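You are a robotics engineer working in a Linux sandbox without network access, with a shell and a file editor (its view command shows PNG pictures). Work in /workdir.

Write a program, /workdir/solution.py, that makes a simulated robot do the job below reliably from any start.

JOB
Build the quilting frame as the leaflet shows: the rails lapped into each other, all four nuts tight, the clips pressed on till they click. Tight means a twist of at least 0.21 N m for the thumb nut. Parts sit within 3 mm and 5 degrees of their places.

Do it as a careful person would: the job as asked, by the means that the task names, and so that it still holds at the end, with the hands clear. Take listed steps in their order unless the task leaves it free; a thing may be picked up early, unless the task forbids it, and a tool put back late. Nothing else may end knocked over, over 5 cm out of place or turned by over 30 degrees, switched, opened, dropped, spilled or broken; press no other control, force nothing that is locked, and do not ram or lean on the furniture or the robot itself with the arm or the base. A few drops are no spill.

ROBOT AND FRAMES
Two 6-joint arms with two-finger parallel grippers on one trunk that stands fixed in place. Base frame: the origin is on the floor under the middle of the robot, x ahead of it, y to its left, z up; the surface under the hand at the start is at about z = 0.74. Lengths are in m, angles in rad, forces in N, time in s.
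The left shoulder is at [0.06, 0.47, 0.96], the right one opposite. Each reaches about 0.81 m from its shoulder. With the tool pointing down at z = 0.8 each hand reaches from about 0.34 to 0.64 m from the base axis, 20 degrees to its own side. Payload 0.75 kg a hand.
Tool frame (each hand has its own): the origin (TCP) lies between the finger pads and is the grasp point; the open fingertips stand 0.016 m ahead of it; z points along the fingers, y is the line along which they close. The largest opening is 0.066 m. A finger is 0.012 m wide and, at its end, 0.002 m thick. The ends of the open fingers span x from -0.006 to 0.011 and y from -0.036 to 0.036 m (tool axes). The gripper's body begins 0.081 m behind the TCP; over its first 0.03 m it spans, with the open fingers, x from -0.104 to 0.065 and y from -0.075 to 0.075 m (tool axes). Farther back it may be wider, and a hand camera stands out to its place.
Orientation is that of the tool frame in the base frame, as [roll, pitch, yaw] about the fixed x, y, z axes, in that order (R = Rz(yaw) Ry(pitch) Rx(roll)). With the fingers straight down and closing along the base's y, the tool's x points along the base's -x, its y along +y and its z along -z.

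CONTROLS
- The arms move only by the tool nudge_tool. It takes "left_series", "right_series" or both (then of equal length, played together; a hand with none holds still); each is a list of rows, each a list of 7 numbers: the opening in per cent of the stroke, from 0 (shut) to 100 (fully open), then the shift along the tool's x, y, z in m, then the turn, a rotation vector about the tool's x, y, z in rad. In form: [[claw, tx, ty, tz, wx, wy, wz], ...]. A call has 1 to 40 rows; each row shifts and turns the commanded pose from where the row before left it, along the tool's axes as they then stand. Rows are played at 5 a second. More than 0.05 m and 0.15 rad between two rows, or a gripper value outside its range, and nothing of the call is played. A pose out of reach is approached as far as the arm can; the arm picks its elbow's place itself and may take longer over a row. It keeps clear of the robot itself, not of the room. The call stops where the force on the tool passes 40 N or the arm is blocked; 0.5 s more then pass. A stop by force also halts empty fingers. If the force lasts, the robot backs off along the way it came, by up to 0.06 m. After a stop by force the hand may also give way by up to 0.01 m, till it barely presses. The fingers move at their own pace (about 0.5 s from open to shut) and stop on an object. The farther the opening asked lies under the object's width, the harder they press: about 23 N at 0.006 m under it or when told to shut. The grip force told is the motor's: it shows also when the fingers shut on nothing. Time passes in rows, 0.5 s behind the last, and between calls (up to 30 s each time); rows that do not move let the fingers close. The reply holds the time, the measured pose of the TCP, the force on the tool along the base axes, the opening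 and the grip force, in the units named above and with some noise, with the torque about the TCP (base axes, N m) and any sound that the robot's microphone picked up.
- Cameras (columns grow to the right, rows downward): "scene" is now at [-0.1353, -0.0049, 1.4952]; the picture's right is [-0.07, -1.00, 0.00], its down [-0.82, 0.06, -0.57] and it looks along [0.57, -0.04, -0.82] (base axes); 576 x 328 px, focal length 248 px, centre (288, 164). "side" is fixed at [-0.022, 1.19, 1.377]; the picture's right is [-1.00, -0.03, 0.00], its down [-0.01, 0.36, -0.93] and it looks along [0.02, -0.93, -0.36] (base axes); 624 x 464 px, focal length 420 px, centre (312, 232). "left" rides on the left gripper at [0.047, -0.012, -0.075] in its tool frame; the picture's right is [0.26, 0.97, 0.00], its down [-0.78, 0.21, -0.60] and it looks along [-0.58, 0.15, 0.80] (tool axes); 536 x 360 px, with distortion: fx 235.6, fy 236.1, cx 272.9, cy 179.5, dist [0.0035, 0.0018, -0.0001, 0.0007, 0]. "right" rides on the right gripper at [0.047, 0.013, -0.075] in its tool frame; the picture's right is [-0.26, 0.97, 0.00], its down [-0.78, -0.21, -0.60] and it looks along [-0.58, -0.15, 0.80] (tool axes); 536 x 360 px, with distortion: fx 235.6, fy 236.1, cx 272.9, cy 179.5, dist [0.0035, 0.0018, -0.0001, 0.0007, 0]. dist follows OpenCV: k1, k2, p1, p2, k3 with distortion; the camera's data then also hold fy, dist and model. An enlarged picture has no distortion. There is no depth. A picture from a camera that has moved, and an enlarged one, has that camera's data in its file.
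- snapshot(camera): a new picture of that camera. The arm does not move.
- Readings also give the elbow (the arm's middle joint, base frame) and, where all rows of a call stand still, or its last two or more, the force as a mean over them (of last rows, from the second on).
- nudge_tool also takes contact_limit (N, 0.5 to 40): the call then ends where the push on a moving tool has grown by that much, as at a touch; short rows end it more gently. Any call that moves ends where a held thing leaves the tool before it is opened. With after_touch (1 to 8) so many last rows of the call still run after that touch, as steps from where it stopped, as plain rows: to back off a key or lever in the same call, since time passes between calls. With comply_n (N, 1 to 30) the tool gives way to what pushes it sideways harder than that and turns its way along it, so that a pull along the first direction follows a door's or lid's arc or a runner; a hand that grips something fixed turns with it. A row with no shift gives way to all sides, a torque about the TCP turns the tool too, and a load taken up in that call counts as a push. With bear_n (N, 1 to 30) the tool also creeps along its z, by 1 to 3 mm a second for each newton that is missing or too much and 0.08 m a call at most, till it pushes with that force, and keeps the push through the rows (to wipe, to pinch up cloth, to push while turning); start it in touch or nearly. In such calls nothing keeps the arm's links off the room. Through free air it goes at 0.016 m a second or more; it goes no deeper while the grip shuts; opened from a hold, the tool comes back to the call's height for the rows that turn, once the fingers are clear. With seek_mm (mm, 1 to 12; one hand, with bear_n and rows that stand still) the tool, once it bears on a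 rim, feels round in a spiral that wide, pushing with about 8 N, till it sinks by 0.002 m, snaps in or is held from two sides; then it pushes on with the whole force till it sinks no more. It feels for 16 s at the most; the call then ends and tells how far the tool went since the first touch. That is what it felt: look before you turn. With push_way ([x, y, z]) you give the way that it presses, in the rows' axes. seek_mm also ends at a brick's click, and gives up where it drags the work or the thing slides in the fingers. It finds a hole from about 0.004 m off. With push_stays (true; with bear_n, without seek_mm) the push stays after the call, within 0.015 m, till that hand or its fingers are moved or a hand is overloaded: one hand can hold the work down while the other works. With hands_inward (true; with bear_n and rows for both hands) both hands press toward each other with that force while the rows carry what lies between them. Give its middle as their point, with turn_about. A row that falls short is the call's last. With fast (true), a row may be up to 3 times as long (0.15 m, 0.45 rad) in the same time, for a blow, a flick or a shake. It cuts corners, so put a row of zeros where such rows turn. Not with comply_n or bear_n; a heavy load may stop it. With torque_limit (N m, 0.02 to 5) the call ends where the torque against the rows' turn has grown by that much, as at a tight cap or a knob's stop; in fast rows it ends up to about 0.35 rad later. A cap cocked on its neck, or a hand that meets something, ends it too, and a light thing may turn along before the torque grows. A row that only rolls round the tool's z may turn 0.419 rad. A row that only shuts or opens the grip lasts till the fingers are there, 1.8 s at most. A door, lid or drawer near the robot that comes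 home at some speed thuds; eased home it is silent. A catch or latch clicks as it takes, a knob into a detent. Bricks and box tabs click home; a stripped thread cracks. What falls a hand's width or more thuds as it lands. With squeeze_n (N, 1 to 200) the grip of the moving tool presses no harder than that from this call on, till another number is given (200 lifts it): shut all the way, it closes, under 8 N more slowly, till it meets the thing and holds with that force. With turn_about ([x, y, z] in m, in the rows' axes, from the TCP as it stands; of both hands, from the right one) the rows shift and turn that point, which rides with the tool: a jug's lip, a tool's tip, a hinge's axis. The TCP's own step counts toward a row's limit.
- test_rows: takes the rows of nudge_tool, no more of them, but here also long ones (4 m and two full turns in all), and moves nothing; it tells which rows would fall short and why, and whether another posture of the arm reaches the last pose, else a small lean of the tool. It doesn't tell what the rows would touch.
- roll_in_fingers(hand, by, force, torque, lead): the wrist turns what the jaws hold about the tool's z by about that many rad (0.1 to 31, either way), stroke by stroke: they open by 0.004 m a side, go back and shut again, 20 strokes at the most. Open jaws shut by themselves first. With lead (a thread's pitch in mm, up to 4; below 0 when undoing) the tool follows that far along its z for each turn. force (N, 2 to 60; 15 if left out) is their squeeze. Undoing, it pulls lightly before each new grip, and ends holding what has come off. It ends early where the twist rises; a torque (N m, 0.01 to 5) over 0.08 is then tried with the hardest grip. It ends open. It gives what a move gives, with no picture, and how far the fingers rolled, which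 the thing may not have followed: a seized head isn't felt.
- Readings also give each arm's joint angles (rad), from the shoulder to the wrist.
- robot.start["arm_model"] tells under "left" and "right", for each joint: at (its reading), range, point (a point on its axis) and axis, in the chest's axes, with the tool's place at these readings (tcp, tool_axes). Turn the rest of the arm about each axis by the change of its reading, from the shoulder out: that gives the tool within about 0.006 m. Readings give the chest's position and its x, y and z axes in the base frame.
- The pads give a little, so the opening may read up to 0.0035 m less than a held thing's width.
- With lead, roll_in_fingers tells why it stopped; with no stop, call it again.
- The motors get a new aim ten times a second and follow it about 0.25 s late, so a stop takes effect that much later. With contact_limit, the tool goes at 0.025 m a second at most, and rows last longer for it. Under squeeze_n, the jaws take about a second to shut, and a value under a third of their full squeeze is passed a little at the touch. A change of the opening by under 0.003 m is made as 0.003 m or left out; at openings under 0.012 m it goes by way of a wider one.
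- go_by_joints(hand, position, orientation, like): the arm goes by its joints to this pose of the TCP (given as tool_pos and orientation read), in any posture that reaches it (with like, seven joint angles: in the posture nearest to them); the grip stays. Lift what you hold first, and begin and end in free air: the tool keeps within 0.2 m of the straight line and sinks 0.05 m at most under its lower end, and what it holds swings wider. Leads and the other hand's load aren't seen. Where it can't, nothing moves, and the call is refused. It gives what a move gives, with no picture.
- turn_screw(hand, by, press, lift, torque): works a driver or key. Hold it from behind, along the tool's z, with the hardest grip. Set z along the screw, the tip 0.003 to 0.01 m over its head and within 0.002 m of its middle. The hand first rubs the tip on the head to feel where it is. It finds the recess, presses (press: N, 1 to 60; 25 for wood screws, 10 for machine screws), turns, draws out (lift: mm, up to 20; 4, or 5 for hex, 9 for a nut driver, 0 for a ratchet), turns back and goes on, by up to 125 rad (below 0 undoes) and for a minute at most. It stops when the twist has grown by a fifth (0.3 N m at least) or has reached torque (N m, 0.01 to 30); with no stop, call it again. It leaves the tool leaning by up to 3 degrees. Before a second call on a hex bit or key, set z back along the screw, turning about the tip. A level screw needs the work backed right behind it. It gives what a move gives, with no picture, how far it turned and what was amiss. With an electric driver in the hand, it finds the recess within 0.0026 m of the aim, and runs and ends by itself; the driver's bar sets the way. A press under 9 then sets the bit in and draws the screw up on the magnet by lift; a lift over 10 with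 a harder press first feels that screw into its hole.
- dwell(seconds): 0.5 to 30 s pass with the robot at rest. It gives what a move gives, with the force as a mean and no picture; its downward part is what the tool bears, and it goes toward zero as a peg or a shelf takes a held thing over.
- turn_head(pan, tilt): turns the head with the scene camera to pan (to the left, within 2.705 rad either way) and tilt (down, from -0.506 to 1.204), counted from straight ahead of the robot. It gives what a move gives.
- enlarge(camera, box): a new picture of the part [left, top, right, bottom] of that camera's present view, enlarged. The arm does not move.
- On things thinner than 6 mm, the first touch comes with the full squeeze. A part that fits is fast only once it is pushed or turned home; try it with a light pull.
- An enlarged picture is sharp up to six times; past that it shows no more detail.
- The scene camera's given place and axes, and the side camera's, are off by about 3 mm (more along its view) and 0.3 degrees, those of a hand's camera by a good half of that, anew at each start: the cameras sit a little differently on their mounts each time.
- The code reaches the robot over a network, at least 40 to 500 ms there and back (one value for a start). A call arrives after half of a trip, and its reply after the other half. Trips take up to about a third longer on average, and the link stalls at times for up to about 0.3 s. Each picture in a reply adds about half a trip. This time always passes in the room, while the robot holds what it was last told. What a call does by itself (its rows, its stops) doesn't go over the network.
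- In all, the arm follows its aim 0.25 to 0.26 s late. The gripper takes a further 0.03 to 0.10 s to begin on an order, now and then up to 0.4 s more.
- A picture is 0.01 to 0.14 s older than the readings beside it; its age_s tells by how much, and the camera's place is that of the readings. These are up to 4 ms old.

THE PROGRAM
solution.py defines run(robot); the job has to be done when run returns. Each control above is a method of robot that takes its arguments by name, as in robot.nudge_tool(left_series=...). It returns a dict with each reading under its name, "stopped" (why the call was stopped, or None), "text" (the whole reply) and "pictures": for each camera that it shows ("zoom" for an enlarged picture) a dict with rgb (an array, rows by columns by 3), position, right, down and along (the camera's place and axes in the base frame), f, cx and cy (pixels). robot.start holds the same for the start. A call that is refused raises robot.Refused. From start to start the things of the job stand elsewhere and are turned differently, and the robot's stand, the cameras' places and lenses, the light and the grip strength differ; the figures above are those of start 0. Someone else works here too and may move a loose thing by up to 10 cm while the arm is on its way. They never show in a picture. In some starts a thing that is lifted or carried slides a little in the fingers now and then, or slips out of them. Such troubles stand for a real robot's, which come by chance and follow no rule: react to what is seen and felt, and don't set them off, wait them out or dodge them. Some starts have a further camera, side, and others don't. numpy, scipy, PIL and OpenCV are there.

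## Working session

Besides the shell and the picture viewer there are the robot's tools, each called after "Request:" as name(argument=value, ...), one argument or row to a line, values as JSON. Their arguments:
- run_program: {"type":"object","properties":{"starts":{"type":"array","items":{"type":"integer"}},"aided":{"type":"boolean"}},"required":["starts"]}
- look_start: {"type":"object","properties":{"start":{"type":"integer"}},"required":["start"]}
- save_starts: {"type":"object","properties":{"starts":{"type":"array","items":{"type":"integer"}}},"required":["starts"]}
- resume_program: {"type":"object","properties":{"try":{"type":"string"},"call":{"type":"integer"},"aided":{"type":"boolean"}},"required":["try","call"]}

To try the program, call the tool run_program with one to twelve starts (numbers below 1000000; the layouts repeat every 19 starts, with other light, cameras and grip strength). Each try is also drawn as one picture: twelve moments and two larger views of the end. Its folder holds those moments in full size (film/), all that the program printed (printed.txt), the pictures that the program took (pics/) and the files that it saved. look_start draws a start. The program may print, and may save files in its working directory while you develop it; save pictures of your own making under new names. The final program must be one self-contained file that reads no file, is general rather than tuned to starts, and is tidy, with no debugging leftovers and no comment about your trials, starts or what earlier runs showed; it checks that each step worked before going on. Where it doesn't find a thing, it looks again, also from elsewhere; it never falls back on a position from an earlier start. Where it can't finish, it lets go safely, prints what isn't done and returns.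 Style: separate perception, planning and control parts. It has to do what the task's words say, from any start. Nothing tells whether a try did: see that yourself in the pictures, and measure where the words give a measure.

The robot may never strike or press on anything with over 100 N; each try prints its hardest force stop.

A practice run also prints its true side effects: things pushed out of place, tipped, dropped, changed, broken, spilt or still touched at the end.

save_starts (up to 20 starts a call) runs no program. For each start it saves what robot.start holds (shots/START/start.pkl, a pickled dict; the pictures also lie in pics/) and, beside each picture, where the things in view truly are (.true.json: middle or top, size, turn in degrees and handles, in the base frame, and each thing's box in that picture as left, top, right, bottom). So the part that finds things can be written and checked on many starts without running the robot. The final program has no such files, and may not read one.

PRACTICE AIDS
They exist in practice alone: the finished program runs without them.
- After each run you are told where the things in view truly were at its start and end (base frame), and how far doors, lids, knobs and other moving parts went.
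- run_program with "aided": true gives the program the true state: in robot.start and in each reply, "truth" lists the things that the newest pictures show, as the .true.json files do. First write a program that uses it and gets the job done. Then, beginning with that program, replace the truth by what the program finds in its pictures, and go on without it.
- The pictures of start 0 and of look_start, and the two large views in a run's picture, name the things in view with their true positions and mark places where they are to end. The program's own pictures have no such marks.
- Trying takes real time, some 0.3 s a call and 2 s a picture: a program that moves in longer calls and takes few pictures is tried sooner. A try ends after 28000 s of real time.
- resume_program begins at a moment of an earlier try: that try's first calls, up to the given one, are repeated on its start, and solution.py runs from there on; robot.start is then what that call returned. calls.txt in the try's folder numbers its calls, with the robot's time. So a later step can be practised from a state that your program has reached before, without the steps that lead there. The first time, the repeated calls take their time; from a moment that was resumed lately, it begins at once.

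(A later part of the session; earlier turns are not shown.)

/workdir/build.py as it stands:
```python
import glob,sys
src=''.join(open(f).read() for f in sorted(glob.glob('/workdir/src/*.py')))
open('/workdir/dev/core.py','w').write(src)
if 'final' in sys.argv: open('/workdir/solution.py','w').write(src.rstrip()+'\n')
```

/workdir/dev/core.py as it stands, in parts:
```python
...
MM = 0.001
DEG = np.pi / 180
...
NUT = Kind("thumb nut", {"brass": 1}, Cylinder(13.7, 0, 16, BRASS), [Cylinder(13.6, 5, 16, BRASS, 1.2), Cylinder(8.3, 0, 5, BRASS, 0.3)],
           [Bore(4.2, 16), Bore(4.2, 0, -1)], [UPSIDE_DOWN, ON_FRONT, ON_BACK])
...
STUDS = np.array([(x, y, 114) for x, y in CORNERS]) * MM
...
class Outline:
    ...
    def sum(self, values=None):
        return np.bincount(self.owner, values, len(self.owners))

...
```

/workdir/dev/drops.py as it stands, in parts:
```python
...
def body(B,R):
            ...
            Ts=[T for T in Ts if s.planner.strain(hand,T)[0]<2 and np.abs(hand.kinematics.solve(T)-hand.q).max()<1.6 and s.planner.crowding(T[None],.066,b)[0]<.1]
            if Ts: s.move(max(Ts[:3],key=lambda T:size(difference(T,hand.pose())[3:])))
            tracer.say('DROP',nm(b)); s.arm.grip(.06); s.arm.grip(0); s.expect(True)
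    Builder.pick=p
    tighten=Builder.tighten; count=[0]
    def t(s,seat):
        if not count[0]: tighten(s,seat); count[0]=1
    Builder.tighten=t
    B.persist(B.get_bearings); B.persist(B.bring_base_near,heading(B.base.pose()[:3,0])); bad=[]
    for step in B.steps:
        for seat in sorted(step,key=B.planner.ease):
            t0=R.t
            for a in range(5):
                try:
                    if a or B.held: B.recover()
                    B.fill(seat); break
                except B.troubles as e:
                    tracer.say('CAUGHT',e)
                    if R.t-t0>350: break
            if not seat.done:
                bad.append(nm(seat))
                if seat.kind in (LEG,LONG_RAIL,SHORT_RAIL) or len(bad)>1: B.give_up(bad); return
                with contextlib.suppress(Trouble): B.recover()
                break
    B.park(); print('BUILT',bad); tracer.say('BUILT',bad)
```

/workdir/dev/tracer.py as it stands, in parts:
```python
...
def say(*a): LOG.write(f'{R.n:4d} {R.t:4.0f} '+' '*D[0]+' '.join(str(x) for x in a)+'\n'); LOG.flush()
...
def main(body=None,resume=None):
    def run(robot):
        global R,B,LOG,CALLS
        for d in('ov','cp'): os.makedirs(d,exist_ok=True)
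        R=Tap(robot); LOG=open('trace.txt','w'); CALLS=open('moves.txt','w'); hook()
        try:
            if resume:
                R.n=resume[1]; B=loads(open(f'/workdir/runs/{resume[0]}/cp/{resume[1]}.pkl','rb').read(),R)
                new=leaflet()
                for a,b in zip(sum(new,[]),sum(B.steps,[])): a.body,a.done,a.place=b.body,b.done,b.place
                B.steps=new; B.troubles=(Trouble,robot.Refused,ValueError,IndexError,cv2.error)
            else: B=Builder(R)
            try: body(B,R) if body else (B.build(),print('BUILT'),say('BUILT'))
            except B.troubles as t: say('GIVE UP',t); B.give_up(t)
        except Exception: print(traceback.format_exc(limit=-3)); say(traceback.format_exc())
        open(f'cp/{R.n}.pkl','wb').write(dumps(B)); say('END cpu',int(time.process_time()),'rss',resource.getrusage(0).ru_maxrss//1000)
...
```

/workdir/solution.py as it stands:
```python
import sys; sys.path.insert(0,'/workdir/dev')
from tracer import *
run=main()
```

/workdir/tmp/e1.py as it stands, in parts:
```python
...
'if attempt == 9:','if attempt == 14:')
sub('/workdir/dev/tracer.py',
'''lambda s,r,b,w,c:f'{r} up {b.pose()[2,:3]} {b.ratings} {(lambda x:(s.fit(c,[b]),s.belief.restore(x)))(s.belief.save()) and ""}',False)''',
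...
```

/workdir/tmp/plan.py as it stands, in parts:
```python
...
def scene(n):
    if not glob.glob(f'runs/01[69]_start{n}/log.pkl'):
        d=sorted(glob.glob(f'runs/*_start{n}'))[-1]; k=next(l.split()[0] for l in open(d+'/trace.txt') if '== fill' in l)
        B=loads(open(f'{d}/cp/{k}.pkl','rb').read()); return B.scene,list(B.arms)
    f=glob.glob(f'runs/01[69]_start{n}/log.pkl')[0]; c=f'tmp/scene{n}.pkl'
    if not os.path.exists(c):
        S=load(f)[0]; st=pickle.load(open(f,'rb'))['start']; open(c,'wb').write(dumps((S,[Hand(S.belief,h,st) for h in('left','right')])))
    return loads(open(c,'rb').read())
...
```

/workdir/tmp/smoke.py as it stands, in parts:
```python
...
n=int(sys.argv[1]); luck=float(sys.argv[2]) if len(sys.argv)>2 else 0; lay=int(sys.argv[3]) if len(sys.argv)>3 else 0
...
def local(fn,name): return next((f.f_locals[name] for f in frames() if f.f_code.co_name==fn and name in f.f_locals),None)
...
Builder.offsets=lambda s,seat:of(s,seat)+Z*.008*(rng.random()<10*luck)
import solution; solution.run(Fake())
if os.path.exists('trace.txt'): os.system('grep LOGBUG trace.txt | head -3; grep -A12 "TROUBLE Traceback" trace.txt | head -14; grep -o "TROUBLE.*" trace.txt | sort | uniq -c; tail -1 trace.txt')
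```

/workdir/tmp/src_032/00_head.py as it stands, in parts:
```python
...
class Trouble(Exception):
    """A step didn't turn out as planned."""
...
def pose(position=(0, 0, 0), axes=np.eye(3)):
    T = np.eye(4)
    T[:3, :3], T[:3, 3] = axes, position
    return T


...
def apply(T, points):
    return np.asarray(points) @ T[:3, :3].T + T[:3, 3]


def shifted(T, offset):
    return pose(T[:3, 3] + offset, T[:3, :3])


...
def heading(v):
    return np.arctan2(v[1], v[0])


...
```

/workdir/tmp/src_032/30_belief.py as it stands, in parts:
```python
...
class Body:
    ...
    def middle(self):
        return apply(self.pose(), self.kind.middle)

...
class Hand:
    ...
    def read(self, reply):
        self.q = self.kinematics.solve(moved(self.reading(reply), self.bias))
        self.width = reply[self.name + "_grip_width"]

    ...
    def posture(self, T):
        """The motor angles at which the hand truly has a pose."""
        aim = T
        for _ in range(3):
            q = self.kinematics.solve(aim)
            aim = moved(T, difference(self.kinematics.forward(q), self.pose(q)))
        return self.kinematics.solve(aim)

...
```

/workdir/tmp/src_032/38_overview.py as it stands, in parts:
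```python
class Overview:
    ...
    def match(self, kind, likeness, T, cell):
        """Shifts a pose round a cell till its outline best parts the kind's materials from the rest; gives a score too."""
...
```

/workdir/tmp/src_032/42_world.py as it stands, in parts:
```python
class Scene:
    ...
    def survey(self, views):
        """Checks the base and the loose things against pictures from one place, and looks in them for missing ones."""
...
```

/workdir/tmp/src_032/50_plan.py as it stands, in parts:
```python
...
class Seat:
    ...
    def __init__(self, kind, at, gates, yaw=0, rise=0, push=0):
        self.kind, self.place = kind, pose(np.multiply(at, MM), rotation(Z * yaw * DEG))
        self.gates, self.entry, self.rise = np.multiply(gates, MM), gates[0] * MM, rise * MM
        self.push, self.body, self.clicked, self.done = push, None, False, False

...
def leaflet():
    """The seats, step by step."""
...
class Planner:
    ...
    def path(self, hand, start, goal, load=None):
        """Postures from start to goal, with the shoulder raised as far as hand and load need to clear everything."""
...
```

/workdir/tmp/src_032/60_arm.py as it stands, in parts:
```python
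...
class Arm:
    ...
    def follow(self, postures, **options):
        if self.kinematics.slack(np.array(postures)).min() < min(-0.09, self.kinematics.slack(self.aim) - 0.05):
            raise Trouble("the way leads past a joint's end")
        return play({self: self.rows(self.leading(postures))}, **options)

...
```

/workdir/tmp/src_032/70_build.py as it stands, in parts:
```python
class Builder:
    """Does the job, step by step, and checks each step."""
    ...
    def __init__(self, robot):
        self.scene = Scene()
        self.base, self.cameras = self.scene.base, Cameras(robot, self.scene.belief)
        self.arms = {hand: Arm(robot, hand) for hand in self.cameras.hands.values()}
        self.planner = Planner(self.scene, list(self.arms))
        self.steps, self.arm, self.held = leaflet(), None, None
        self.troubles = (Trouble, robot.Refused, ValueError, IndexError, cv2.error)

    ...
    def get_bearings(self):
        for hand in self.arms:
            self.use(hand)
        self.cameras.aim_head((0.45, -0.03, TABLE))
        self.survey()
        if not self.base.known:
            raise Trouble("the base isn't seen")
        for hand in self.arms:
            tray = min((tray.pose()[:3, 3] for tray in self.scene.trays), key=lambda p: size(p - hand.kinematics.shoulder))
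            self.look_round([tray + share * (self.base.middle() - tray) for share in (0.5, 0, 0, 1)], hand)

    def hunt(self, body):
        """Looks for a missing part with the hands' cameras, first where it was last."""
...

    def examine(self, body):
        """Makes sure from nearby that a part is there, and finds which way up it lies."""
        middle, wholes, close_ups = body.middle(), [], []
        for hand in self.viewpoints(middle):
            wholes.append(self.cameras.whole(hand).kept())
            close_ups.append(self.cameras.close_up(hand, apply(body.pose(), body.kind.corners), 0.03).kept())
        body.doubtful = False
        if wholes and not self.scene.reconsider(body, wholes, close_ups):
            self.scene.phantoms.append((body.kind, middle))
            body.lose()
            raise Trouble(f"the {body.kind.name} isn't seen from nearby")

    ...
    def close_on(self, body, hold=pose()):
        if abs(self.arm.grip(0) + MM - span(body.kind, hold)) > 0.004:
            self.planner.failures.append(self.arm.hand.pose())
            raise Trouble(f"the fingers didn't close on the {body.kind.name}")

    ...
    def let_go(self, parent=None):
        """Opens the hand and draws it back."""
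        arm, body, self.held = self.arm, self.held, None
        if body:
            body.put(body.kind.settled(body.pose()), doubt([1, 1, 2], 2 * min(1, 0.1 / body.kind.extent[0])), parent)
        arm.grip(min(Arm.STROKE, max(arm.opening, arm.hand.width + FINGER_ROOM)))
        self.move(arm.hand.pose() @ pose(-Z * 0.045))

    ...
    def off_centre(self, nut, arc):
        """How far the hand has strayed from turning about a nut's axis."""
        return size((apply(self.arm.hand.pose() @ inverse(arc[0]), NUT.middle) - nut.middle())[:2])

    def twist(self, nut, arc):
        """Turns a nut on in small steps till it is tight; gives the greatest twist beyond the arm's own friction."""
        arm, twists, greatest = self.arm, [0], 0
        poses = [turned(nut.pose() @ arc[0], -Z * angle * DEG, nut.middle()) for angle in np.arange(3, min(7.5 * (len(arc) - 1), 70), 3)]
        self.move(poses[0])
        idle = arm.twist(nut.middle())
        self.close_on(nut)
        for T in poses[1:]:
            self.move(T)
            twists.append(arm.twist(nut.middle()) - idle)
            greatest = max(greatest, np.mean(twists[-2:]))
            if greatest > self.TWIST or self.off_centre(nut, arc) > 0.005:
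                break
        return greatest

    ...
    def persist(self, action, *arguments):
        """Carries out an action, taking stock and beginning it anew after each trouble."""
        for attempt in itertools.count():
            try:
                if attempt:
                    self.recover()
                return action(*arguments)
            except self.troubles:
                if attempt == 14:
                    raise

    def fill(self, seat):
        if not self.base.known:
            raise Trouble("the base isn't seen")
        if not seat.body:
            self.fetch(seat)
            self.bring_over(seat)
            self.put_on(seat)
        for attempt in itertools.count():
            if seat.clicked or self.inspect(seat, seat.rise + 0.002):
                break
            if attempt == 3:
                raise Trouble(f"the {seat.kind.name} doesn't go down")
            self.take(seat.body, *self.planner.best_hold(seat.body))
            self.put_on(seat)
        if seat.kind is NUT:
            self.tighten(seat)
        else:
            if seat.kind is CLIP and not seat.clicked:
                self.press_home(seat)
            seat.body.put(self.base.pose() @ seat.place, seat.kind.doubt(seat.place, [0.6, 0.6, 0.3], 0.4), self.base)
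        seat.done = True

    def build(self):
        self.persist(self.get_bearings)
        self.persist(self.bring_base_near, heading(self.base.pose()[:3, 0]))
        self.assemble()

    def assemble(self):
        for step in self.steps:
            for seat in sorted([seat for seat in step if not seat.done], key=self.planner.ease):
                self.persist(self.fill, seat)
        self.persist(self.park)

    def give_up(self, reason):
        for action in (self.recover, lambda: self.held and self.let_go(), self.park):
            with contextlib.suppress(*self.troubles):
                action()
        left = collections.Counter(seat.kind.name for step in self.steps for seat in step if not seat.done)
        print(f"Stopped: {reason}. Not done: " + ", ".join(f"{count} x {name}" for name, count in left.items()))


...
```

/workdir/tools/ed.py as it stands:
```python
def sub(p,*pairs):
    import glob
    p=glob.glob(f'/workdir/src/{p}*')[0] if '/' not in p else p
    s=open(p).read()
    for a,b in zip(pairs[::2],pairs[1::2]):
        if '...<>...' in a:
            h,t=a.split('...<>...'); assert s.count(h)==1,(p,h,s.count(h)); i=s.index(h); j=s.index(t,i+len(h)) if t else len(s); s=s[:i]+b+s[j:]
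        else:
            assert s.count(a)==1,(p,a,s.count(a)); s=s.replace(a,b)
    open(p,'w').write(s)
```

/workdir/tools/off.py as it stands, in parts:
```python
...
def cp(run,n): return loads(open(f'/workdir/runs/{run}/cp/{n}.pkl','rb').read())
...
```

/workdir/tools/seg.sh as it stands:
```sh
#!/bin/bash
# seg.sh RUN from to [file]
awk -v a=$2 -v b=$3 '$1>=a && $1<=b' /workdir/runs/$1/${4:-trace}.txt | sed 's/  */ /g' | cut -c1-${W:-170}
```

View /workdir/runs/032_start110/film.png

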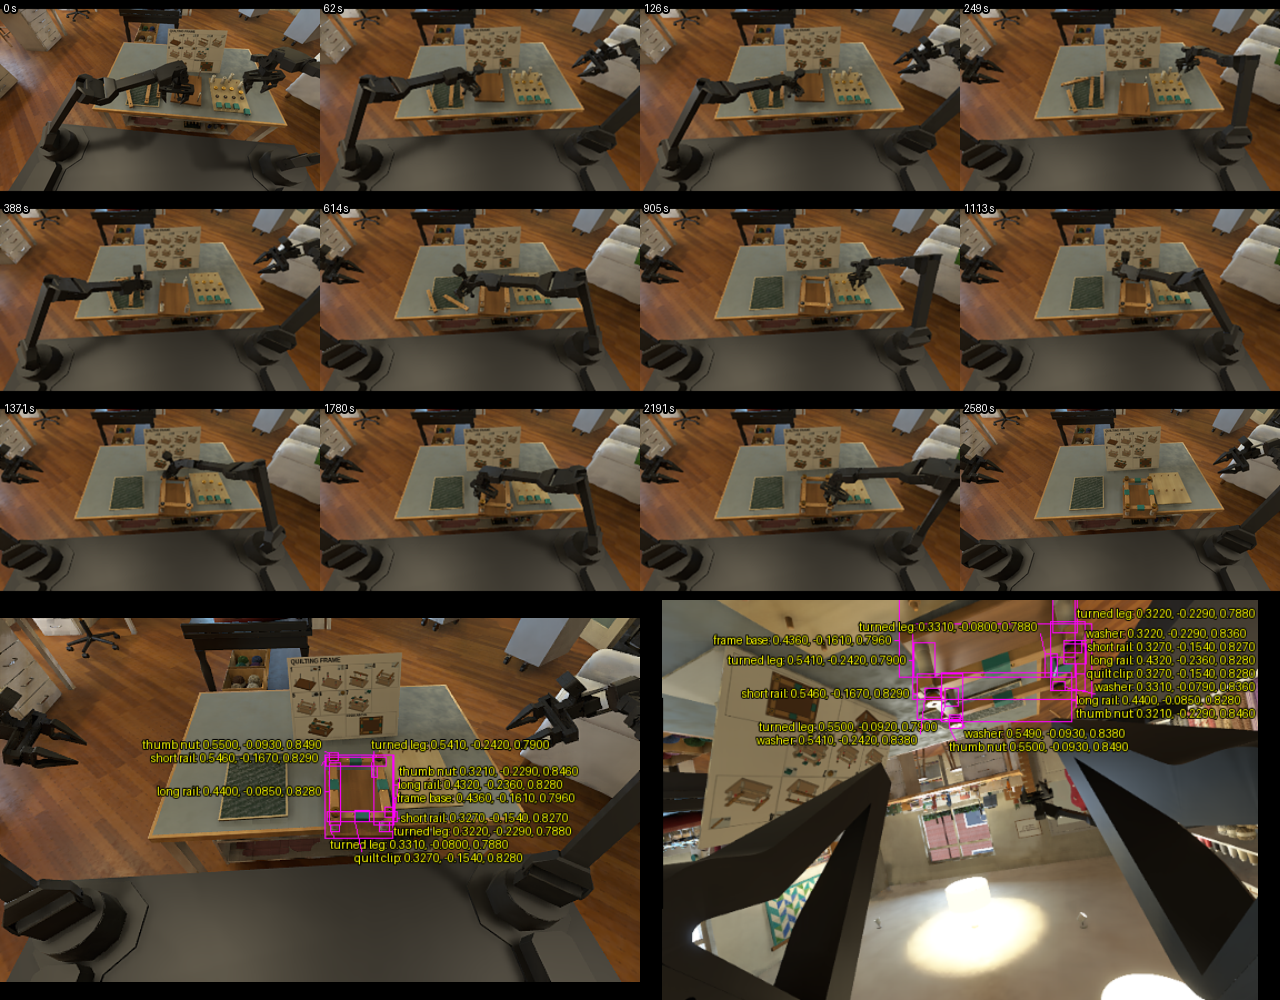

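```bash
cd /workdir; grep "survey:\|draw_base\|== fill\|press:" runs/032_start110/trace.txt | sed 's/  */ /g' | cut -c1-100 | sed -n '1,5p;17,40p'; tools/seg.sh 032_start110 1590 1650 | cut -c1-150 | head -60
```

```text
 13 22 survey: known 21 base [ 564.1 -118.2 750.2] -5.2 fallen []
 41 102 draw_base_near 
 89 190 survey: known 21 base [ 456.8 -137.8 750.1] -6.9 fallen []
 89 190 == fill leg@[110. 75.] rss 141
 127 236 == fill leg@[110. -75.] rss 133
1051 1394 == fill thumb nut@[110. -75.] rss 138
1260 1703 == fill thumb nut@[-110. 75.] rss 138
1472 2010 == fill thumb nut@[-110. -75.] rss 138
1630 2286 survey: known 21 base [ 434. -157.9 749.1] -4.0 fallen []
1630 2286 == fill thumb nut@[-110. -75.] rss 188
1670 2334 == fill clip@[110. 0.] rss 137
1717 2383 press: None F [0.9, 0.8, 20.0]
1719 2386 == fill clip@[ 0. 75.] rss 137
1757 2428 press: None F [2.9, 1.7, 17.8]
1759 2432 == fill clip@[ 0. -75.] rss 137
1803 2479 press: None F [2.0, -0.7, 21.7]
1805 2482 == fill clip@[-110. 0.] rss 137
1872 2567 press: None F [-2.4, -3.9, 19.4]
1592 2214 look ba9 lo9 sh8 th9 wa9 | base0 [ 0.4 -0.2 -0. -0. 0. -0.1]
1592 2214 settle: 0.57
1598 2230 look ba9 lo9 sh8 th9 wa8 | base0 [-0.2 0.4 -0. -0. 0. 0. ]
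1598 2230 settle: 0.97
1604 2245 look ba9 lo9 sh8 th9 wa6 | base0 [ 0.2 -0.1 -0. -0. 0. 0.1]
1604 2245 settle: 0.86
1610 2260 look ba9 lo9 th8 wa7 | base0 [-0.1 0. -0. -0. 0. -0. ]
1612 2260 fit left ba9 lo9 lo9 sh9 le6 le9 cl9 cl9 cl7 th9 wa9 
1612 2260 fit scene ba9 lo8 sh9 le9 le9 cl9 cl9 th9 th9 wa9 
1612 2260 settle: 0.95
1614 2267 ! ['stopped in row 19 (right hand): the torque grew by the amount asked; the co'] [1.5, 0.8, 1.8]
1619 2273 look ba0 lo1 lo4 sh2 th2 | base0 [ 0.1 0.9 0. 0. 0. -0.1]
1619 2273 TROUBLE the base isn't seen where it should be
1619 2273 recover 
1622 2278 survey 
1630 2286 fit scene ba0 lo3 le0 cl9 cl9 cl9 cl9 th0 wa1 
1630 2286 fit scene ba1 lo4 lo1 sh2 le3 le4 cl9 th2 th0 wa1 wa1 
1630 2286 fit scene 
1630 2286 fit scene lo2 sh2 le2 cl9 cl9 cl9 cl9 th1 wa3 
1630 2286 fit scene ba0 lo2 lo1 sh2 le2 le1 th0 th0 wa2 wa1 
1630 2286 fit scene 
1630 2286 survey: known 21 base [ 434. -157.9 749.1] -4.0 fallen []
1630 2286 == fill thumb nut@[-110. -75.] rss 188
1634 2300 look ba8 lo9 lo9 sh9 sh9 le9 le9 le9 le9 cl9 cl9 cl9 cl9 th9 th9 th8 th9 wa9 wa9 wa9 wa9 | base0 [ 0.3 -0.4 0.6 -0. -0.2 -0.2]
1637 2300 fit right ba8 lo9 lo9 sh9 le9 le9 le8 cl9 cl9 th9 th9 wa9 wa7 
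1637 2300 fit left ba7 lo9 lo9 sh9 le9 le8 cl9 cl9 cl9 cl8 th7 wa9 
1637 2300 fit scene ba9 lo9 lo9 sh9 le9 le9 cl8 cl9 th9 th9 wa9 
1637 2300 find_among: True [0.95] 
1637 2300 inspect: True [-1. -0.1 0.5] 
1637 2300 tighten thumb nut@[-110. -75.] 
1637 2300 approach thumb nut16 right tilt 0 at [ 319.4 -225.2 847.8] up [-0.3 0.1 57. ]
1640 2306 look ba8 lo9 lo9 sh9 le9 th9 th8 | base0 [ 0. -0. 0. 0. -0. 0.] | thumb nut16 [-0.4 -0.4 -0.2 0. -0. 0. ]
1642 2308 look ba8 lo9 lo9 sh9 th8 | base0 [-0. -0. 0. 0. -0. 0.] | thumb nut16 [-0. -0. -0.2 -0. 0. 0. ]
1644 2310 look ba9 lo9 lo9 sh9 th9 | base0 [ 0. -0. -0. 0. -0. 0.] | thumb nut16 [-0. 0. -0.1 0. 0. 0. ]
1647 2312 settle: 1.25
1649 2315 settle: 0.57
```

```bash
cd /workdir; cat > tmp/drift.py <<'EOF'
import sys; sys.path.insert(0,'/workdir/tools')
from off import *
for d in sorted(glob.glob(f'/workdir/runs/{sys.argv[1]}_*')):
    run=d.split('/')[-1]; L=[l.split() for l in open(d+'/trace.txt') if '== fill' in l or 'END' in l]; out=''; last=None
    for l in L:
        k=l[4][:2] if l[2]=='==' else 'END'
        if k!=last and k in('le','wa','th','cl','END'):
            B=cp(run,int(l[0])); T=B.base.pose(); out+=' %s %.0f,%.0f,%.0f (%.0f)'%(k,T[0,3]*1e3,T[1,3]*1e3,heading(T[:3,0])/DEG,(apply(T,STUDS)[:,0].min()-B.scene.table[0,0])*1e3)
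        last=k
    print(run[9:],'edge %.0f'%(B.scene.table[0,0]*1e3),out)
EOF
python3 tmp/drift.py 032
```

```text
101 edge 224  le 327,22,-95 (19) wa 321,22,-95 (13) th 321,22,-95 (13) cl 320,16,-96 (10) END 319,16,-96 (9)
103 edge 248  le 337,7,-86 (6) wa 338,10,-86 (8) th 338,10,-86 (8) cl 334,19,-84 (1) END 334,18,-84 (1)
104 edge 246  le 365,-59,3 (6) wa 367,-56,4 (6) th 367,-56,4 (6) cl 367,-60,5 (6) END 368,-60,5 (6)
105 edge 348  le 421,-26,89 (-3) wa 424,-24,90 (1) th 425,-25,90 (1) cl 416,-25,91 (-9) END 417,-24,90 (-7)
106 edge 248  le 342,-38,-84 (9) wa 342,-37,-84 (8) th 342,-37,-84 (8) cl 338,-38,-85 (7) END 339,-37,-85 (7)
107 edge 300  le 385,-33,-84 (-1) wa 387,-32,-83 (-2) th 386,-32,-83 (-2) cl 381,-25,-83 (-7) END 380,-25,-83 (-7)
108 edge 292  le 393,-77,-80 (7) wa 395,-74,-79 (8) th 395,-74,-79 (8) cl 402,-70,-78 (13) END 402,-70,-78 (14)
109 edge 346  le 431,-107,91 (8) wa 433,-106,92 (8) th 433,-106,92 (8) cl 418,-111,93 (-8) END 417,-112,93 (-8)
110 edge 340  le 457,-138,-7 (-1) wa 454,-140,-8 (-5) th 454,-140,-7 (-5) cl 435,-159,-4 (-21) END 433,-160,-4 (-22)
111 edge 300  le 400,-14,3 (-14) wa 401,-11,4 (-14) th 401,-11,4 (-14) cl 405,-16,6 (-12) END 405,-15,6 (-12)
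113 edge 224  le 324,-35,93 (20) wa 326,-33,93 (22) th 326,-33,93 (22) cl 327,-35,93 (22) END 324,-35,93 (20)
99 edge 346  le 449,-58,0 (-7) wa 450,-57,-0 (-6) th 449,-57,-0 (-7) cl 449,-53,3 (-11) END 449,-52,4 (-11)
```

```bash
cd /workdir; grep "== fill th\|approach th\|twist:" runs/032_start110/trace.txt | sed 's/  */ /g' | cut -c1-170; awk '$1>850 && $1<1670' runs/032_start110/trace.txt | grep "look.*base0" | sed -E 's/ *([0-9]+) .*base0 \[([^]]*)\].*/\1 \2/' | awk '{if ($2*$2+$3*$3>0.5) printf "%s:%s,%s,%s ",$1,$2,$3,$7}'
```

```text
 634 930 == fill thumb nut@[110. 75.] rss 138
 634 930 approach thumb nut14 right tilt 35 at [ 584.6 -318.6 755.8] up [ 0.1 -0.2 57. ]
 674 976 approach thumb nut14 right tilt 41 at [572.5 -79.6 856.2] up [-0.1 0.1 57. ]
 853 1224 twist: 0.03 [0.09, 0.07, 0.06, 0.08, 0.03, 0.07, 0.08, 0.04, 0.1, 0.08, 0.09, 0.09, 0.04, 0.05, 0.06, 0.07, 0.11, 0.08, 0.08, 0.08, 0.1, 0.09, 0.12, 0.1, 0.03, 
 884 1250 twist: 0.05 [0.08, 0.14, 0.13, 0.07, 0.1, 0.05, 0.12, 0.08, 0.07, 0.08, 0.09, 0.06, 0.03, 0.04, 0.04, 0.01, 0.05, 0.04, 0.06, 0.03, 0.06, 0.06, 0.08] arc 13 z 0
 916 1277 twist: 0.05 [0.06, 0.09, 0.1, 0.08, 0.08, 0.11, 0.12, 0.06, 0.1, 0.05, 0.06, 0.02, 0.05, 0.05, -0.01, -0.02, 0.0, 0.05, 0.06, 0.08, 0.03, 0.09, 0.06] arc 13 z 0
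 947 1304 twist: 0.01 [0.1, 0.1, 0.11, 0.03, 0.11, 0.1, 0.1, 0.06, 0.07, 0.09, 0.05, 0.01, 0.05, 0.07, 0.03, 0.02, 0.02, 0.04, 0.02, 0.08, 0.05, 0.05, 0.06] arc 13 z 0.4 
 977 1330 twist: 0.02 [0.07, 0.06, 0.07, 0.1, 0.09, 0.04, 0.04, 0.1, 0.06, 0.08, 0.07, 0.06, 0.02, 0.03, 0.05, -0.03, 0.0, 0.02, 0.01, 0.03, 0.06, 0.06, 0.05] arc 13 z 0.
1008 1356 twist: 0.02 [0.08, 0.09, 0.12, 0.09, 0.09, 0.11, 0.06, 0.1, 0.09, 0.07, 0.07, 0.07, 0.08, 0.04, 0.01, -0.0, 0.0, 0.05, 0.06, 0.03, 0.03, 0.05, 0.07] arc 13 z 0.
1038 1381 twist: 0.29 [0.05, 0.09, 0.11, 0.13, 0.09, 0.1, 0.05, 0.09, 0.08, 0.06, 0.06, 0.09, 0.03, 0.05, 0.04, 0.06, 0.09, 0.15, 0.22, 0.26, 0.28, 0.33, 0.35] arc 13 z -
1049 1391 twist: 0.35 [0.08, 0.21, 0.41, 0.45] arc 13 z -0.5 
1051 1394 == fill thumb nut@[110. -75.] rss 138
1051 1394 approach thumb nut15 right tilt 10 at [ 557.8 -482.7 755.8] up [ 0.2 -0.2 57. ]
1088 1431 approach thumb nut15 right tilt 0 at [ 551. -227.2 856.1] up [-0.1 0.1 57. ]
1217 1664 twist: 0.05 [0.06, 0.06, 0.03, 0.06, 0.02, 0.05, 0.02, 0.04, 0.06, 0.04, 0.06, 0.02, 0.05, 0.05, 0.05, 0.05, 0.05, 0.05, 0.05, 0.03, 0.08, 0.06, 0.07, 0.05, 0.0
1247 1690 twist: 0.34 [0.05, 0.04, 0.06, 0.05, 0.06, -0.03, 0.03, 0.04, 0.08, 0.06, 0.09, 0.09, 0.06, 0.11, 0.11, 0.14, 0.18, 0.2, 0.21, 0.27, 0.34, 0.38, 0.38] arc 25 z 
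1258 1699 twist: 0.39 [0.01, 0.22, 0.36, 0.43] arc 25 z -0.3 
1260 1703 == fill thumb nut@[-110. 75.] rss 138
1260 1703 approach thumb nut13 right tilt 0 at [ 584.4 -426.8 755.9] up [-0.2 -0.4 57. ]
1294 1742 approach thumb nut13 right tilt 0 at [351.8 -51.3 856. ] up [-0.1 0. 57. ]
1414 1960 twist: 0.07 [0.04, 0.05, 0.03, 0.07, 0.05, 0.06, 0.05, 0.06, -0.01, 0.06, -0.02, 0.03, 0.01, 0.03, 0.05, 0.01, 0.07, 0.02, 0.04, 0.02, 0.05, 0.04, 0.04, -0.0, -
1444 1985 twist: 0.07 [-0.0, 0.03, 0.06, 0.06, 0.01, 0.05, 0.06, 0.07, 0.01, 0.05, 0.04, 0.02, 0.04, 0.02, 0.03, 0.02, -0.0, 0.03, 0.02, 0.01, -0.02, 0.04, 0.01] arc 25 z
1470 2007 twist: 0.34 [-0.0, 0.05, 0.07, 0.04, 0.02, 0.1, 0.05, 0.09, 0.09, 0.09, 0.06, 0.1, 0.18, 0.18, 0.23, 0.3, 0.34, 0.34] arc 25 z -0.1 
1472 2010 == fill thumb nut@[-110. -75.] rss 138
1472 2010 approach thumb nut16 right tilt 0 at [ 584.3 -372.8 756. ] up [ 0. -0. 57.]
1513 2051 approach thumb nut16 right tilt 0 at [ 330.6 -203.6 856.2] up [-0.1 0. 57. ]
1630 2286 == fill thumb nut@[-110. -75.] rss 188
1637 2300 approach thumb nut16 right tilt 0 at [ 319.4 -225.2 847.8] up [-0.3 0.1 57. ]
1668 2330 twist: 0.37 [0.02, 0.03, 0.06, 0.05, 0.08, 0.02, 0.05, 0.04, 0.02, 0.05, 0.07, 0.02, 0.14, 0.29, 0.36, 0.42] arc 25 z -0.4 
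1106:-0.4,-0.6,0.1 1142:-0.7,-0.3,0.2 1356:-0.6,-0.7,0.3 1378:-0.5,-0.6,0.2 1568:0.1,-1.,0.3 1619:0.1,0.9,-0.1 1656:0.4,-0.8,0.1 
```

```bash
cd /workdir; W=140 tools/seg.sh 032_start101 1595 1616; W=150 tools/seg.sh 032_start101 1600 1616 moves; echo; W=150 tools/seg.sh 032_start107 1835 1860 | grep -v " fit "; echo;  W=150 tools/seg.sh 032_start108 1525 1550| grep -v " fit "; echo;  W=150 tools/seg.sh 032_start111 958 985| grep -v " fit "
```

```text
1597 2829 look ba9 lo8 sh9 th9 wa7 | base0 [-0.3 -0.2 0. -0. 0. 0. ]
1597 2829 settle: 0.92
1603 2847 look ba9 lo8 sh9 th9 wa7 | base0 [ 0.2 0.1 -0. -0. -0. -0. ]
1604 2849 settle: 0.69
1610 2867 look ba9 lo9 sh9 th9 wa8 | base0 [-0. -0.3 0. 0. 0. 0. ]
1612 2867 fit left ba9 lo9 sh9 sh9 le9 cl9 cl9 cl9 th9 th9 wa9 
1612 2867 fit scene ba9 lo9 le9 cl9 cl9 cl7 
1612 2867 settle: 0.75
1614 2877 ! ['stopped in row 25 (right hand): the held thing left the tool; the commanded'] [0.8, 0.7, -0.1]
1615 2878 TROUBLE the fingers slid off the nut
1615 2878 recover 
1600 2840 r rows2 p[0.248, -0.088, 0.8643] F[1.2, 3.0, -0.7] T[-0.01, 0.02, -0.03] w0.0414 g0.0 
1602 2847 r rows26 p[0.2414, -0.0845, 0.8642] F[1.6, 2.6, -0.8] T[-0.04, -0.01, 0.02] w0.0414 g0.0 
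1604 2849 r rows2 p[0.242, -0.085, 0.8623] F[-0.5, -1.4, 0.5] T[-0.12, 0.08, 0.0] w0.0414 g0.1 
1605 2850 r rows2 p[0.2424, -0.0849, 0.8622] F[-1.4, -2.8, 2.7] T[0.1, 0.1, -0.02] w0.0262 g33.0 
1606 2857 r rows24 {'torque_limit': 0.12} p[0.2463, -0.0873, 0.8617] F[0.7, 3.1, -2.3] T[0.12, 0.04, 0.07] w0.0262 g33.1 
1607 2859 r rows2 p[0.2462, -0.0874, 0.8617] F[1.4, 0.3, -0.3] T[-0.04, 0.03, 0.0] w0.0414 g0.0 
1609 2867 r rows26 p[0.2421, -0.0844, 0.8635] F[1.1, 2.8, -0.7] T[0.0, -0.04, 0.01] w0.0414 g0.1 
1613 2870 r rows2 p[0.2418, -0.0849, 0.8638] F[1.8, 3.1, 0.4] T[0.19, -0.1, 0.01] w0.0262 g33.1 
1614 2877 r rows25 {'torque_limit': 0.12} p[0.2598, -0.0938, 0.8635] F[0.8, 0.7, -0.1] T[-0.04, 0.02, 0.0] w0.0 g17.1 ['stopped in row 25 (right hand)

1836 2895 look th6 | thumb nut13 [ 0. -0. -0. -0. 0. -0.6]
1838 2897 look th0 | thumb nut13 [ 0. 0. 0. -0. 0. -0.]
1838 2897 TROUBLE the thumb nut isn't seen where it should be
1838 2897 recover 
1841 2903 survey 
1849 2912 survey: known 21 base [382.7 -23.3 750. ] -82.4 fallen []
1849 2912 == fill thumb nut@[110. -75.] rss 136
1849 2912 fetch thumb nut@[110. -75.] 
1849 2912 examine thumb nut13 

1526 2844 look th8 | thumb nut16 [ 0. 0. -0. -0. -0. 0.2]
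1528 2847 look th0 | thumb nut16 [-0. 0. 0. -0. 0. 0.]
1528 2847 TROUBLE the thumb nut isn't seen where it should be
1528 2847 recover 
1531 2853 survey 
1539 2862 survey: known 21 base [397.3 -73.5 750.2] -79.0 fallen []
1539 2862 == fill thumb nut@[110. -75.] rss 136
1539 2862 fetch thumb nut@[110. -75.] 
1539 2862 examine thumb nut16 

 959 1907 look th9 th9 | thumb nut15 [ 0. 0. 0. -0. -0. -0.4]
 961 1910 look th9 th0 | thumb nut15 [ 0. -0. 0. 0. -0. -0.]
 961 1910 TROUBLE the thumb nut isn't seen where it should be
 961 1910 recover 
 964 1916 survey 
 972 1926 survey: known 21 base [406.5 -13. 749.7] 4.8 fallen []
 972 1926 == fill thumb nut@[-110. 75.] rss 135
 972 1926 fetch thumb nut@[-110. 75.] 
 972 1926 examine thumb nut15 
 984 1956 reconsider: True up [0. 0. 1.]
 984 1956 examine: [ 566.3 -199. 756.9] up [0. 0. 1.] 
 984 1956 approach thumb nut15 right tilt 20 at [ 566.3 -199. 756.9] up [ 0.3 0.3 57. ]
```

```bash
cd /workdir; for r in "288 345" "578 615" "1154 1200"; do W=130 tools/seg.sh 032_start108 $r | grep -v " fit \| look \|settle"; echo; done
```

```text
 292 582 pick: in hand [ 1.4 0.2 0. -1. 0.2 0.4]
 292 582 bring_over long rail@[ 0. -75.] 
 294 587 ! ['stopped in row 5 (left hand): the held thing left the tool; the commanded p'] [1.7, -1.6, -0.1]
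 295 588 TROUBLE the long rail has left the fingers
 295 588 recover 
 299 595 survey 
 308 607 survey: known 21 base [393.3 -76.3 750.2] -79.7 fallen []
 308 607 == fill long rail@[ 0. -75.] rss 133
 308 607 fetch long rail@[ 0. -75.] 
 308 607 examine long rail2 
 320 643 reconsider: True up [ 0. -0.3 0.9]
 320 643 examine: [536.3 116. 756.5] up [ 0. -0.3 0.9] 
 320 643 approach long rail2 left tilt 56 at [536.3 116. 756.5] up [ 0.4 -18.3 54. ]
 335 679 pick: in hand [-3.6 0.1 -2. 0.3 0.5 0.7]
 335 679 bring_over long rail@[ 0. -75.] 
 341 696 put_on long rail@[ -0. -75.] 
 341 696 offsets [ 0.5 1. 57.7 2. 1.1 49. ] F [0.0, -0.7, 0.1]

 580 1143 pick: in hand [-0.5 -0. -0.1 -0.3 -0.1 0. ]
 580 1143 bring_over washer@[-110. -75.] 
 582 1149 ! ['heard: thud', 'stopped in row 12 (right hand): the held thing left the tool; the commanded'] [-1.1, -0.3, 0.2]
 583 1150 TROUBLE the washer has left the fingers
 583 1150 recover 
 585 1153 survey 
 593 1160 survey: known 21 base [395. -74.3 750.2] -79.0 fallen []
 593 1160 == fill washer@[-110. -75.] rss 134
 593 1160 fetch washer@[-110. -75.] 
 593 1160 examine washer18 
 605 1189 reconsider: True up [ 0. -0. 1.]
 605 1189 examine: [ 495.3 -373.1 751.2] up [ 0. -0. 1.] 
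 605 1189 approach washer17 right tilt 10 at [ 459.4 -434.5 757.2] up [-0.2 0.3 57. ]

1157 2212 pick: in hand [ 0.9 -0.2 0.1 0.5 0.8 -0. ]
1157 2212 bring_over thumb nut@[-110. -75.] 
1159 2216 ! ['stopped in row 8 (right hand): the held thing left the tool; the commanded '] [1.7, 0.6, -2.4]
1160 2217 TROUBLE the thumb nut has left the fingers
1160 2217 recover 
1164 2224 survey 
1172 2232 survey: known 21 base [396.4 -74.9 750.2] -77.8 fallen []
1172 2232 == fill thumb nut@[-110. -75.] rss 136
1172 2232 fetch thumb nut@[-110. -75.] 
1172 2232 examine thumb nut15 
1184 2261 reconsider: True up [0. 0. 1.]
1184 2261 examine: [ 578.5 -369.2 755.6] up [0. 0. 1.] 
1184 2261 approach thumb nut15 right tilt 10 at [ 578.5 -369.2 755.6] up [ 1.1 -0.6 57. ]
1198 2286 pick: in hand [ 0.8 -0.2 -0.2 -0. 0.2 0. ]
1198 2286 bring_over thumb nut@[-110. -75.] 
```

```bash
cd /workdir; grep -l -i "crack" runs/03*/trace.txt; cat > tmp/e6.py <<'EOF'
import sys; sys.path.insert(0,'tools')
from ed import sub
sub('50_','''        self.push, self.body, self.clicked, self.done = push, None, False, False''','''        self.push, self.body, self.clicked, self.twist, self.done = push, None, False, 0, False''')
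sub('70_',
'''        self.steps, self.arm, self.held = leaflet(), None, None''','''        self.steps, self.arm, self.held, self.work_place = leaflet(), None, None, None''',
'''        self.survey()
        if not self.base.known:
            raise Trouble("the base isn't seen")
''','''        self.survey()
        self.need_base()
''',
'''    def examine(self''','''    def need_base(self):
        if not self.base.known:
            self.hunt(self.base)
        if not self.base.known:
            raise Trouble("the base isn't seen")

    def examine(self''',
'''    def fill(self, seat):
        if not self.base.known:
            raise Trouble("the base isn't seen")
''','''    def fill(self, seat):
        """Puts a part on a seat, checks that it sits there, and fastens it."""
        self.need_base()
''',
'''                twist = self.twist(nut, arc)...<>...            if self.off_centre(nut, arc) > 0.009''','''                seat.twist = self.twist(nut, arc)
                if seat.twist > enough:
                    self.let_go()
                    return
                enough = max(self.LEAST_TWIST, enough - 0.03 * (seat.twist > 0.18))
            else:
                down = self.spin(nut, arc)
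''',
'''    def twist(self, nut, arc):''','''    def spin(self, nut, arc):
        """Turns a loose nut by one stroke, with a slight pull that keeps the base from wandering; tells whether it resists."""
        arm, stray = self.arm, (nut.pose() - self.work_place @ nut.local())[:2, 3]
        pull = np.append(np.clip(-0.3 * stray, -0.002, 0.002), -MM)
        self.close_on(nut)
        free = arm.follow([arm.hand.posture(shifted(nut.pose() @ T, pull)) for T in arc[1:]], torque_limit=0.12)
        return not free or arm.twist(nut.middle()) > 0.15

    def twist(self, nut, arc):''',
'''            except self.troubles:
                if attempt == 14:
                    raise
''','''            except self.troubles as trouble:
                if attempt == 14:
                    raise
                print(f"Trying again, as {trouble}.")
''',
'''    def assemble(self):
''','''    def assemble(self):
        self.work_place = self.base.pose()
''',
'''    def give_up(self, reason):...<>...''','''    def give_up(self):
        """Leaves the hands empty and clear, as far as that can be done."""
        for action in (self.recover, lambda: self.held and self.let_go(), self.park):
            with contextlib.suppress(*self.troubles):
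                action()

    def report(self):
        seats = [seat for step in self.steps for seat in step]
        left = collections.Counter(seat.kind.name for seat in seats if not seat.done)
        if left:
            return "Not done: " + ", ".join(f"{count} x {name}" for name, count in left.items()) + "."
        twists = ", ".join(f"{seat.twist:.2f}" for seat in seats if seat.kind is NUT)
        return f"The frame is built. The nuts took {twists} N m; {sum(seat.clicked for seat in seats)} clips were heard to click."


def run(robot):
    builder = Builder(robot)
    try:
        builder.build()
    except builder.troubles as trouble:
        print(f"Stopped, as {trouble}.")
        builder.give_up()
    print(builder.report())
''')
sub('/workdir/dev/tracer.py',"B.give_up(t)","B.give_up(); print(B.report())","(B.build(),print('BUILT'),say('BUILT'))","(B.build(),print(B.report()),say('BUILT'))")
sub('/workdir/dev/drops.py',"B.give_up(bad)","B.give_up(); print('GAVE UP',bad)","; bad=[]","; bad=[]; B.work_place=B.base.pose()")
EOF
python3 tmp/e6.py; python3 build.py final; cat > tmp/lint.py <<'EOF'
import ast,re,collections
s=open('/workdir/solution.py').read(); t=ast.parse(s); words=collections.Counter(re.findall(r'\w+',s))
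names={n.name for n in ast.walk(t) if isinstance(n,(ast.FunctionDef,ast.ClassDef))}|{n.id for n in ast.walk(t) if isinstance(n,ast.Name) and isinstance(n.ctx,ast.Store)}|{n.attr for n in ast.walk(t) if isinstance(n,ast.Attribute) and isinstance(n.ctx,ast.Store)}
print('unused',[n for n in names if words[n]<2])
for f in ast.walk(t):
    if isinstance(f,ast.FunctionDef):
        st={n.id for n in ast.walk(f) if isinstance(n,ast.Name) and isinstance(n.ctx,ast.Store)}|{a.arg for a in f.args.args}; ld={n.id for n in ast.walk(f) if isinstance(n,ast.Name) and isinstance(n.ctx,ast.Load)}
        if st-ld-{'_','self'}: print(f.name,st-ld-{'_','self'})
L=s.split('\n'); print(len(L),'lines; >120:',sum(len(l)>120 for l in L),'>130:',sum(len(l)>130 for l in L))
for k,l in enumerate(L):
    if re.match(r'(def|class) |# ====',l) and not L[k-1].startswith('#') and (L[k-1] or (L[k-2] and not L[k-2].startswith('#')) or not L[k-3] and not L[k-2]): print('blank',k+1,l[:40])
EOF
python3 tmp/lint.py; (python3 tmp/smoke.py 0 > tmp/p1.txt 2>&1 & python3 tmp/smoke.py 2 0.03 4 > tmp/p2.txt 2>&1; wait); cat tmp/p1.txt tmp/p2.txt | cut -c1-200
```

```text
unused ['run']
2288 lines; >120: 52 >130: 3
blank 372 # ======================================
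blank 658 class Evidence:
Trying again, as the base isn't seen where it should be.
Trying again, as the base isn't seen where it should be.
Trying again, as the base isn't seen where it should be.
Trying again, as the base isn't seen where it should be.
Trying again, as the base isn't seen where it should be.
Trying again, as the base isn't seen where it should be.
Trying again, as the base isn't seen where it should be.
Trying again, as the base isn't seen where it should be.
Trying again, as the base isn't seen where it should be.
Trying again, as the base isn't seen where it should be.
Trying again, as the base isn't seen where it should be.
Trying again, as the base isn't seen where it should be.
Trying again, as the base isn't seen where it should be.
Trying again, as the base isn't seen where it should be.
Stopped, as the base isn't seen where it should be.
Not done: 4 x leg, 2 x long rail, 2 x short rail, 4 x washer, 4 x thumb nut, 4 x clip.
Trying again, as the base isn't seen where it should be.
Trying again, as the base isn't seen where it should be.
Trying again, as the base isn't seen where it should be.
Trying again, as the base isn't seen where it should be.
Trying again, as the base isn't seen where it should be.
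Trying again, as the base isn't seen where it should be.
Trying again, as the base isn't seen where it should be.
Trying again, as the base isn't seen where it should be.
Trying again, as the base isn't seen where it should be.
Trying again, as the base isn't seen where it should be.
Trying again, as the base isn't seen where it should be.
Trying again, as the base isn't seen where it should be.
Trying again, as the base isn't seen where it should be.
Trying again, as the base isn't seen where it should be.
Stopped, as the base isn't seen where it should be.
Not done: 4 x leg, 2 x long rail, 2 x short rail, 4 x washer, 4 x thumb nut, 4 x clip.
```

```bash
cd /workdir; sed -i "s/^import solution; solution.run(Fake())/import solution; (solution if hasattr(solution,'Tap') else core).run(Fake())/" tmp/smoke.py; awk 'length>120 {printf "%s:%d:%s\n", substr(FILENAME,5,2), FNR, $0}' src/*.py; python3 -c "import black" 2>&1 | tail -1; sed -n 368,373p solution.py
```

```text
10:38:        forearm = np.stack([np.stack(row, -1) for row in ((c * ct, c * st, -s), (-st, ct, 0 * c), (s * ct, s * st, c))], -2)
20:190:            [Block((-135, 135), (-100, 100), (2, 20), ORANGE, 3.5)] + [Cylinder(4, 20, 114, STEEL, 1.6, at) for at in CORNERS])
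20:196:NUT = Kind("thumb nut", {"brass": 1}, Cylinder(13.7, 0, 16, BRASS), [Cylinder(13.6, 5, 16, BRASS, 1.2), Cylinder(8.3, 0, 5, BRASS, 0.3)],
30:146:        return pose(reply[self.name + "_tool_pos"], Rotation.from_euler("xyz", reply[self.name + "_orientation"]).as_matrix())
30:285:                cv2.polylines(mask, [hull], True, 0, int(2 + 0.002 * self.focal[0] / max(0.09, self.depth(corners).min())))
35:49:        self.local, self.tones, self.owner, self.bevel = (a[chosen] for a in (self.local, self.tones, self.owner, self.bevel))
35:61:        """The covariance of what only seems so in one picture: outlines swell, and a hand misjudges its load's distance."""
35:125:        self.strength = fall ** 2 / (fall ** 2 + 0.045 ** 2) * np.sqrt(fall / (ndimage.maximum_filter1d(fall, 25) + 1e-6))
35:183:        A = np.vstack([np.vstack([owner.jacobian() - view.jacobian, np.zeros(Belief.CAPACITY)]) for owner in outline.owners])
38:58:        cv2.fillConvexPoly(mask, cv2.convexHull(self.cell(points[points[:, 2] < self.eye[2] - 0.02]).round().astype(np.int32)), 1)
38:81:        """Shifts a pose round a cell till its outline best parts the kind's materials from the rest; gives a score too."""
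38:87:            columns, rows = (self.cell(apply(T, points + offset * normals)) - cell + half).round().astype(int).clip(0, 2 * half).T
38:91:        cv2.fillConvexPoly(covering, cv2.convexHull((np.add(cell, reach) - self.cell(apply(T, points))).astype(np.int32)), 1)
38:104:            poses.append(max((self.match(kind, likeness, kind.resting(foot, yaw, rest), cell) for yaw in yaws), key=first))
42:14:        return [body for body in [self.base, *self.parts] if body.known and (self.base.known or body.parent is not self.base)]
42:32:        """The height of the table, a tray, the base plate or a further thing under each point, or within a margin of it."""
42:144:        """Finds from several sides in which rest a loose body lies, or how it leans; tells whether the pictures show it."""
42:164:        """Fits one body to pictures from several sides, whose places aren't quite known; gives the share found of its outline."""
50:10:    Its gates are the heights above it at which the part has to fit over something; put on loosely, it stays `rise` above it.
50:36:            [Seat(CLIP, (x, y, 82), (14,), yaw, 3, 30) for x, y, yaw in ((0, 75, 0), (0, -75, 0), (110, 0, 90), (-110, 0, 90))]]
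50:67:         SHORT_RAIL: Grips(SHORT_RAIL.symmetries, [((x, 0, 9.5), 6.5, (x / 36) ** 2, Y) for x in (-36, -18, 0, 18, 36)]),
50:90:    return Hand.HOUSING + [Block(xs, side * np.add(ys, opening / 2 / MM), zs, DARK) for xs, ys, zs in finger for side in (-1, 1)]
50:98:    points = on_fingers(np.vstack([tip + share * (neck - tip) for share in (0, 0.1, 0.25, 0.42, 0.6, 0.8, 1)] + [root]), opening)
50:100:        lines = [np.linspace(a, b, 2 + int((b - a) / step)) for a, b, step in zip(block.low, block.high, (0.022, 0.022, 1))]
50:150:        studs = apply_all(np.linalg.inv(tools) @ self.scene.base.pose(), np.vstack(np.linspace(STUDS, STUDS - Z * 0.08, 8)))
50:167:            upward = [np.minimum(8, self.crowding(pose(Z * lift) @ tools[chosen], opening, body)) for lift in (0.025, 0.05)]
50:183:        costs = [self.holds(body, grips, places[k:k + 30], 0, grips.stride, False)[0] for k in range(0, len(places), 30)]
50:208:        spots = apply(base, np.stack(np.meshgrid(steps * STUDS[0, 0] / 4, steps * STUDS[0, 1] / 3, 0), -1).reshape(-1, 3))
50:230:        attitudes = [(R, 0) for R in kind.rests] + [(rotation(side * lean * DEG), 1) for lean in leans for side in (-1, 1)]
50:270:        """Finds the cheapest chain of up to three places that ends at a goal; they are checked only as they are chosen."""
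50:276:                onward.append(fees + np.where(goals, 0, (costs + (costs + onward[-1][:, None]).min(axis=0)).min(axis=1)))
50:318:            return ((np.linalg.norm((points - hand.kinematics.shoulder)[..., :2], axis=-1) - lean - 0.49).clip(0) / 0.055) ** 3
50:323:            [np.minimum(stretch(hand, middles + lean * ways), stretch(hand, middles - lean * ways)) for lean in (0.11, 0.15)]
50:329:        """A place within better reach to which the base can be slid, turned but little from how it first stood; or None."""
50:343:        costs = self.remoteness(ends) + np.sum((overhang / 0.018) ** 3, axis=1) + 8 * np.linalg.norm(steps * [1, 1, 0.2], axis=1)
50:366:            costs = sum(self.handling(hand, tools, base, span(BASE), 0.07) + self.crowding(tools, 0.05, None) + leaning(tools)
50:405:        lengths = np.append(0, np.cumsum(np.linalg.norm(np.diff(postures, axis=0) * [1, 1.2, 0.7, 0.45, 0.45, 0.45], axis=1)))
60:39:                hand=self.name, position=self.command[:3, 3].tolist(), like=list(self.reply[self.name + "_joint angles"]),
60:56:                rows.append([100 * self.opening / self.STROKE, *difference(inverse(self.command) @ between, pose()).tolist()])
60:103:        if play({self: self.rows([self.command] * 2)}, bear_n=6, seek_mm=6, push_way=(-self.hand.pose()[2, :3]).tolist()):
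70:74:        self.scene.track(self.cameras.close_up(self.cameras.head, apply(self.base.pose(), BASE.corners), 0.03), [self.base])
70:98:            tray = min((tray.pose()[:3, 3] for tray in self.scene.trays), key=lambda p: size(p - hand.kinematics.shoulder))
70:146:        if size(apply(arm.hand.pose(), self.PADS) - apply(T, self.PADS)) > 0.006 or arm.settle(T, self.PADS, MM, 3) > 0.003:
70:190:        """Finds the load anew, as it may slide or swing in the fingers; tells whether it is still held much as it was."""
70:216:            places = [moved(start, share * way) for share in np.linspace(0, 1 + 0.003 / max(0.05, size(way[:3])), 30)[1:]]
70:219:            (a, b), (c, d) = zip(*[(apply(start @ grips[arm], self.PADS), apply(arm.hand.pose(), self.PADS)) for arm in holds])
70:335:        hands = itertools.chain([self.arm.hand] if self.arm else [], self.viewpoints(apply(self.base.pose() @ seat.place, kind.middle)))
70:340:            if self.scene.find_among(body, self.base, seat.perches(), kind.doubt(seat.place, 0.8 * reach, reach), views):
70:374:        nut.put(self.base.pose() @ pose([*seat.place[:2, 3], nut.local()[2, 3]]), doubt([0.3, 0.3, 0.6], 0.1), self.base)
70:410:        """Turns a loose nut by one stroke, with a slight pull that keeps the base from wandering; tells whether it resists."""
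70:420:        poses = [turned(nut.pose() @ arc[0], -Z * angle * DEG, nut.middle()) for angle in np.arange(3, min(7.5 * (len(arc) - 1), 70), 3)]
70:520:        return f"The frame is built. The nuts took {twists} N m; {sum(seat.clicked for seat in seats)} clips were heard to click."
ModuleNotFoundError: No module named 'black'

TABLE, RAIL_TOP = 0.74, 0.836
STUDS = np.array([(x, y, 114) for x, y in CORNERS]) * MM

# ======================================================================================
# Perception: one Kalman filter holds the errors of arms and cameras and the parts' poses
```

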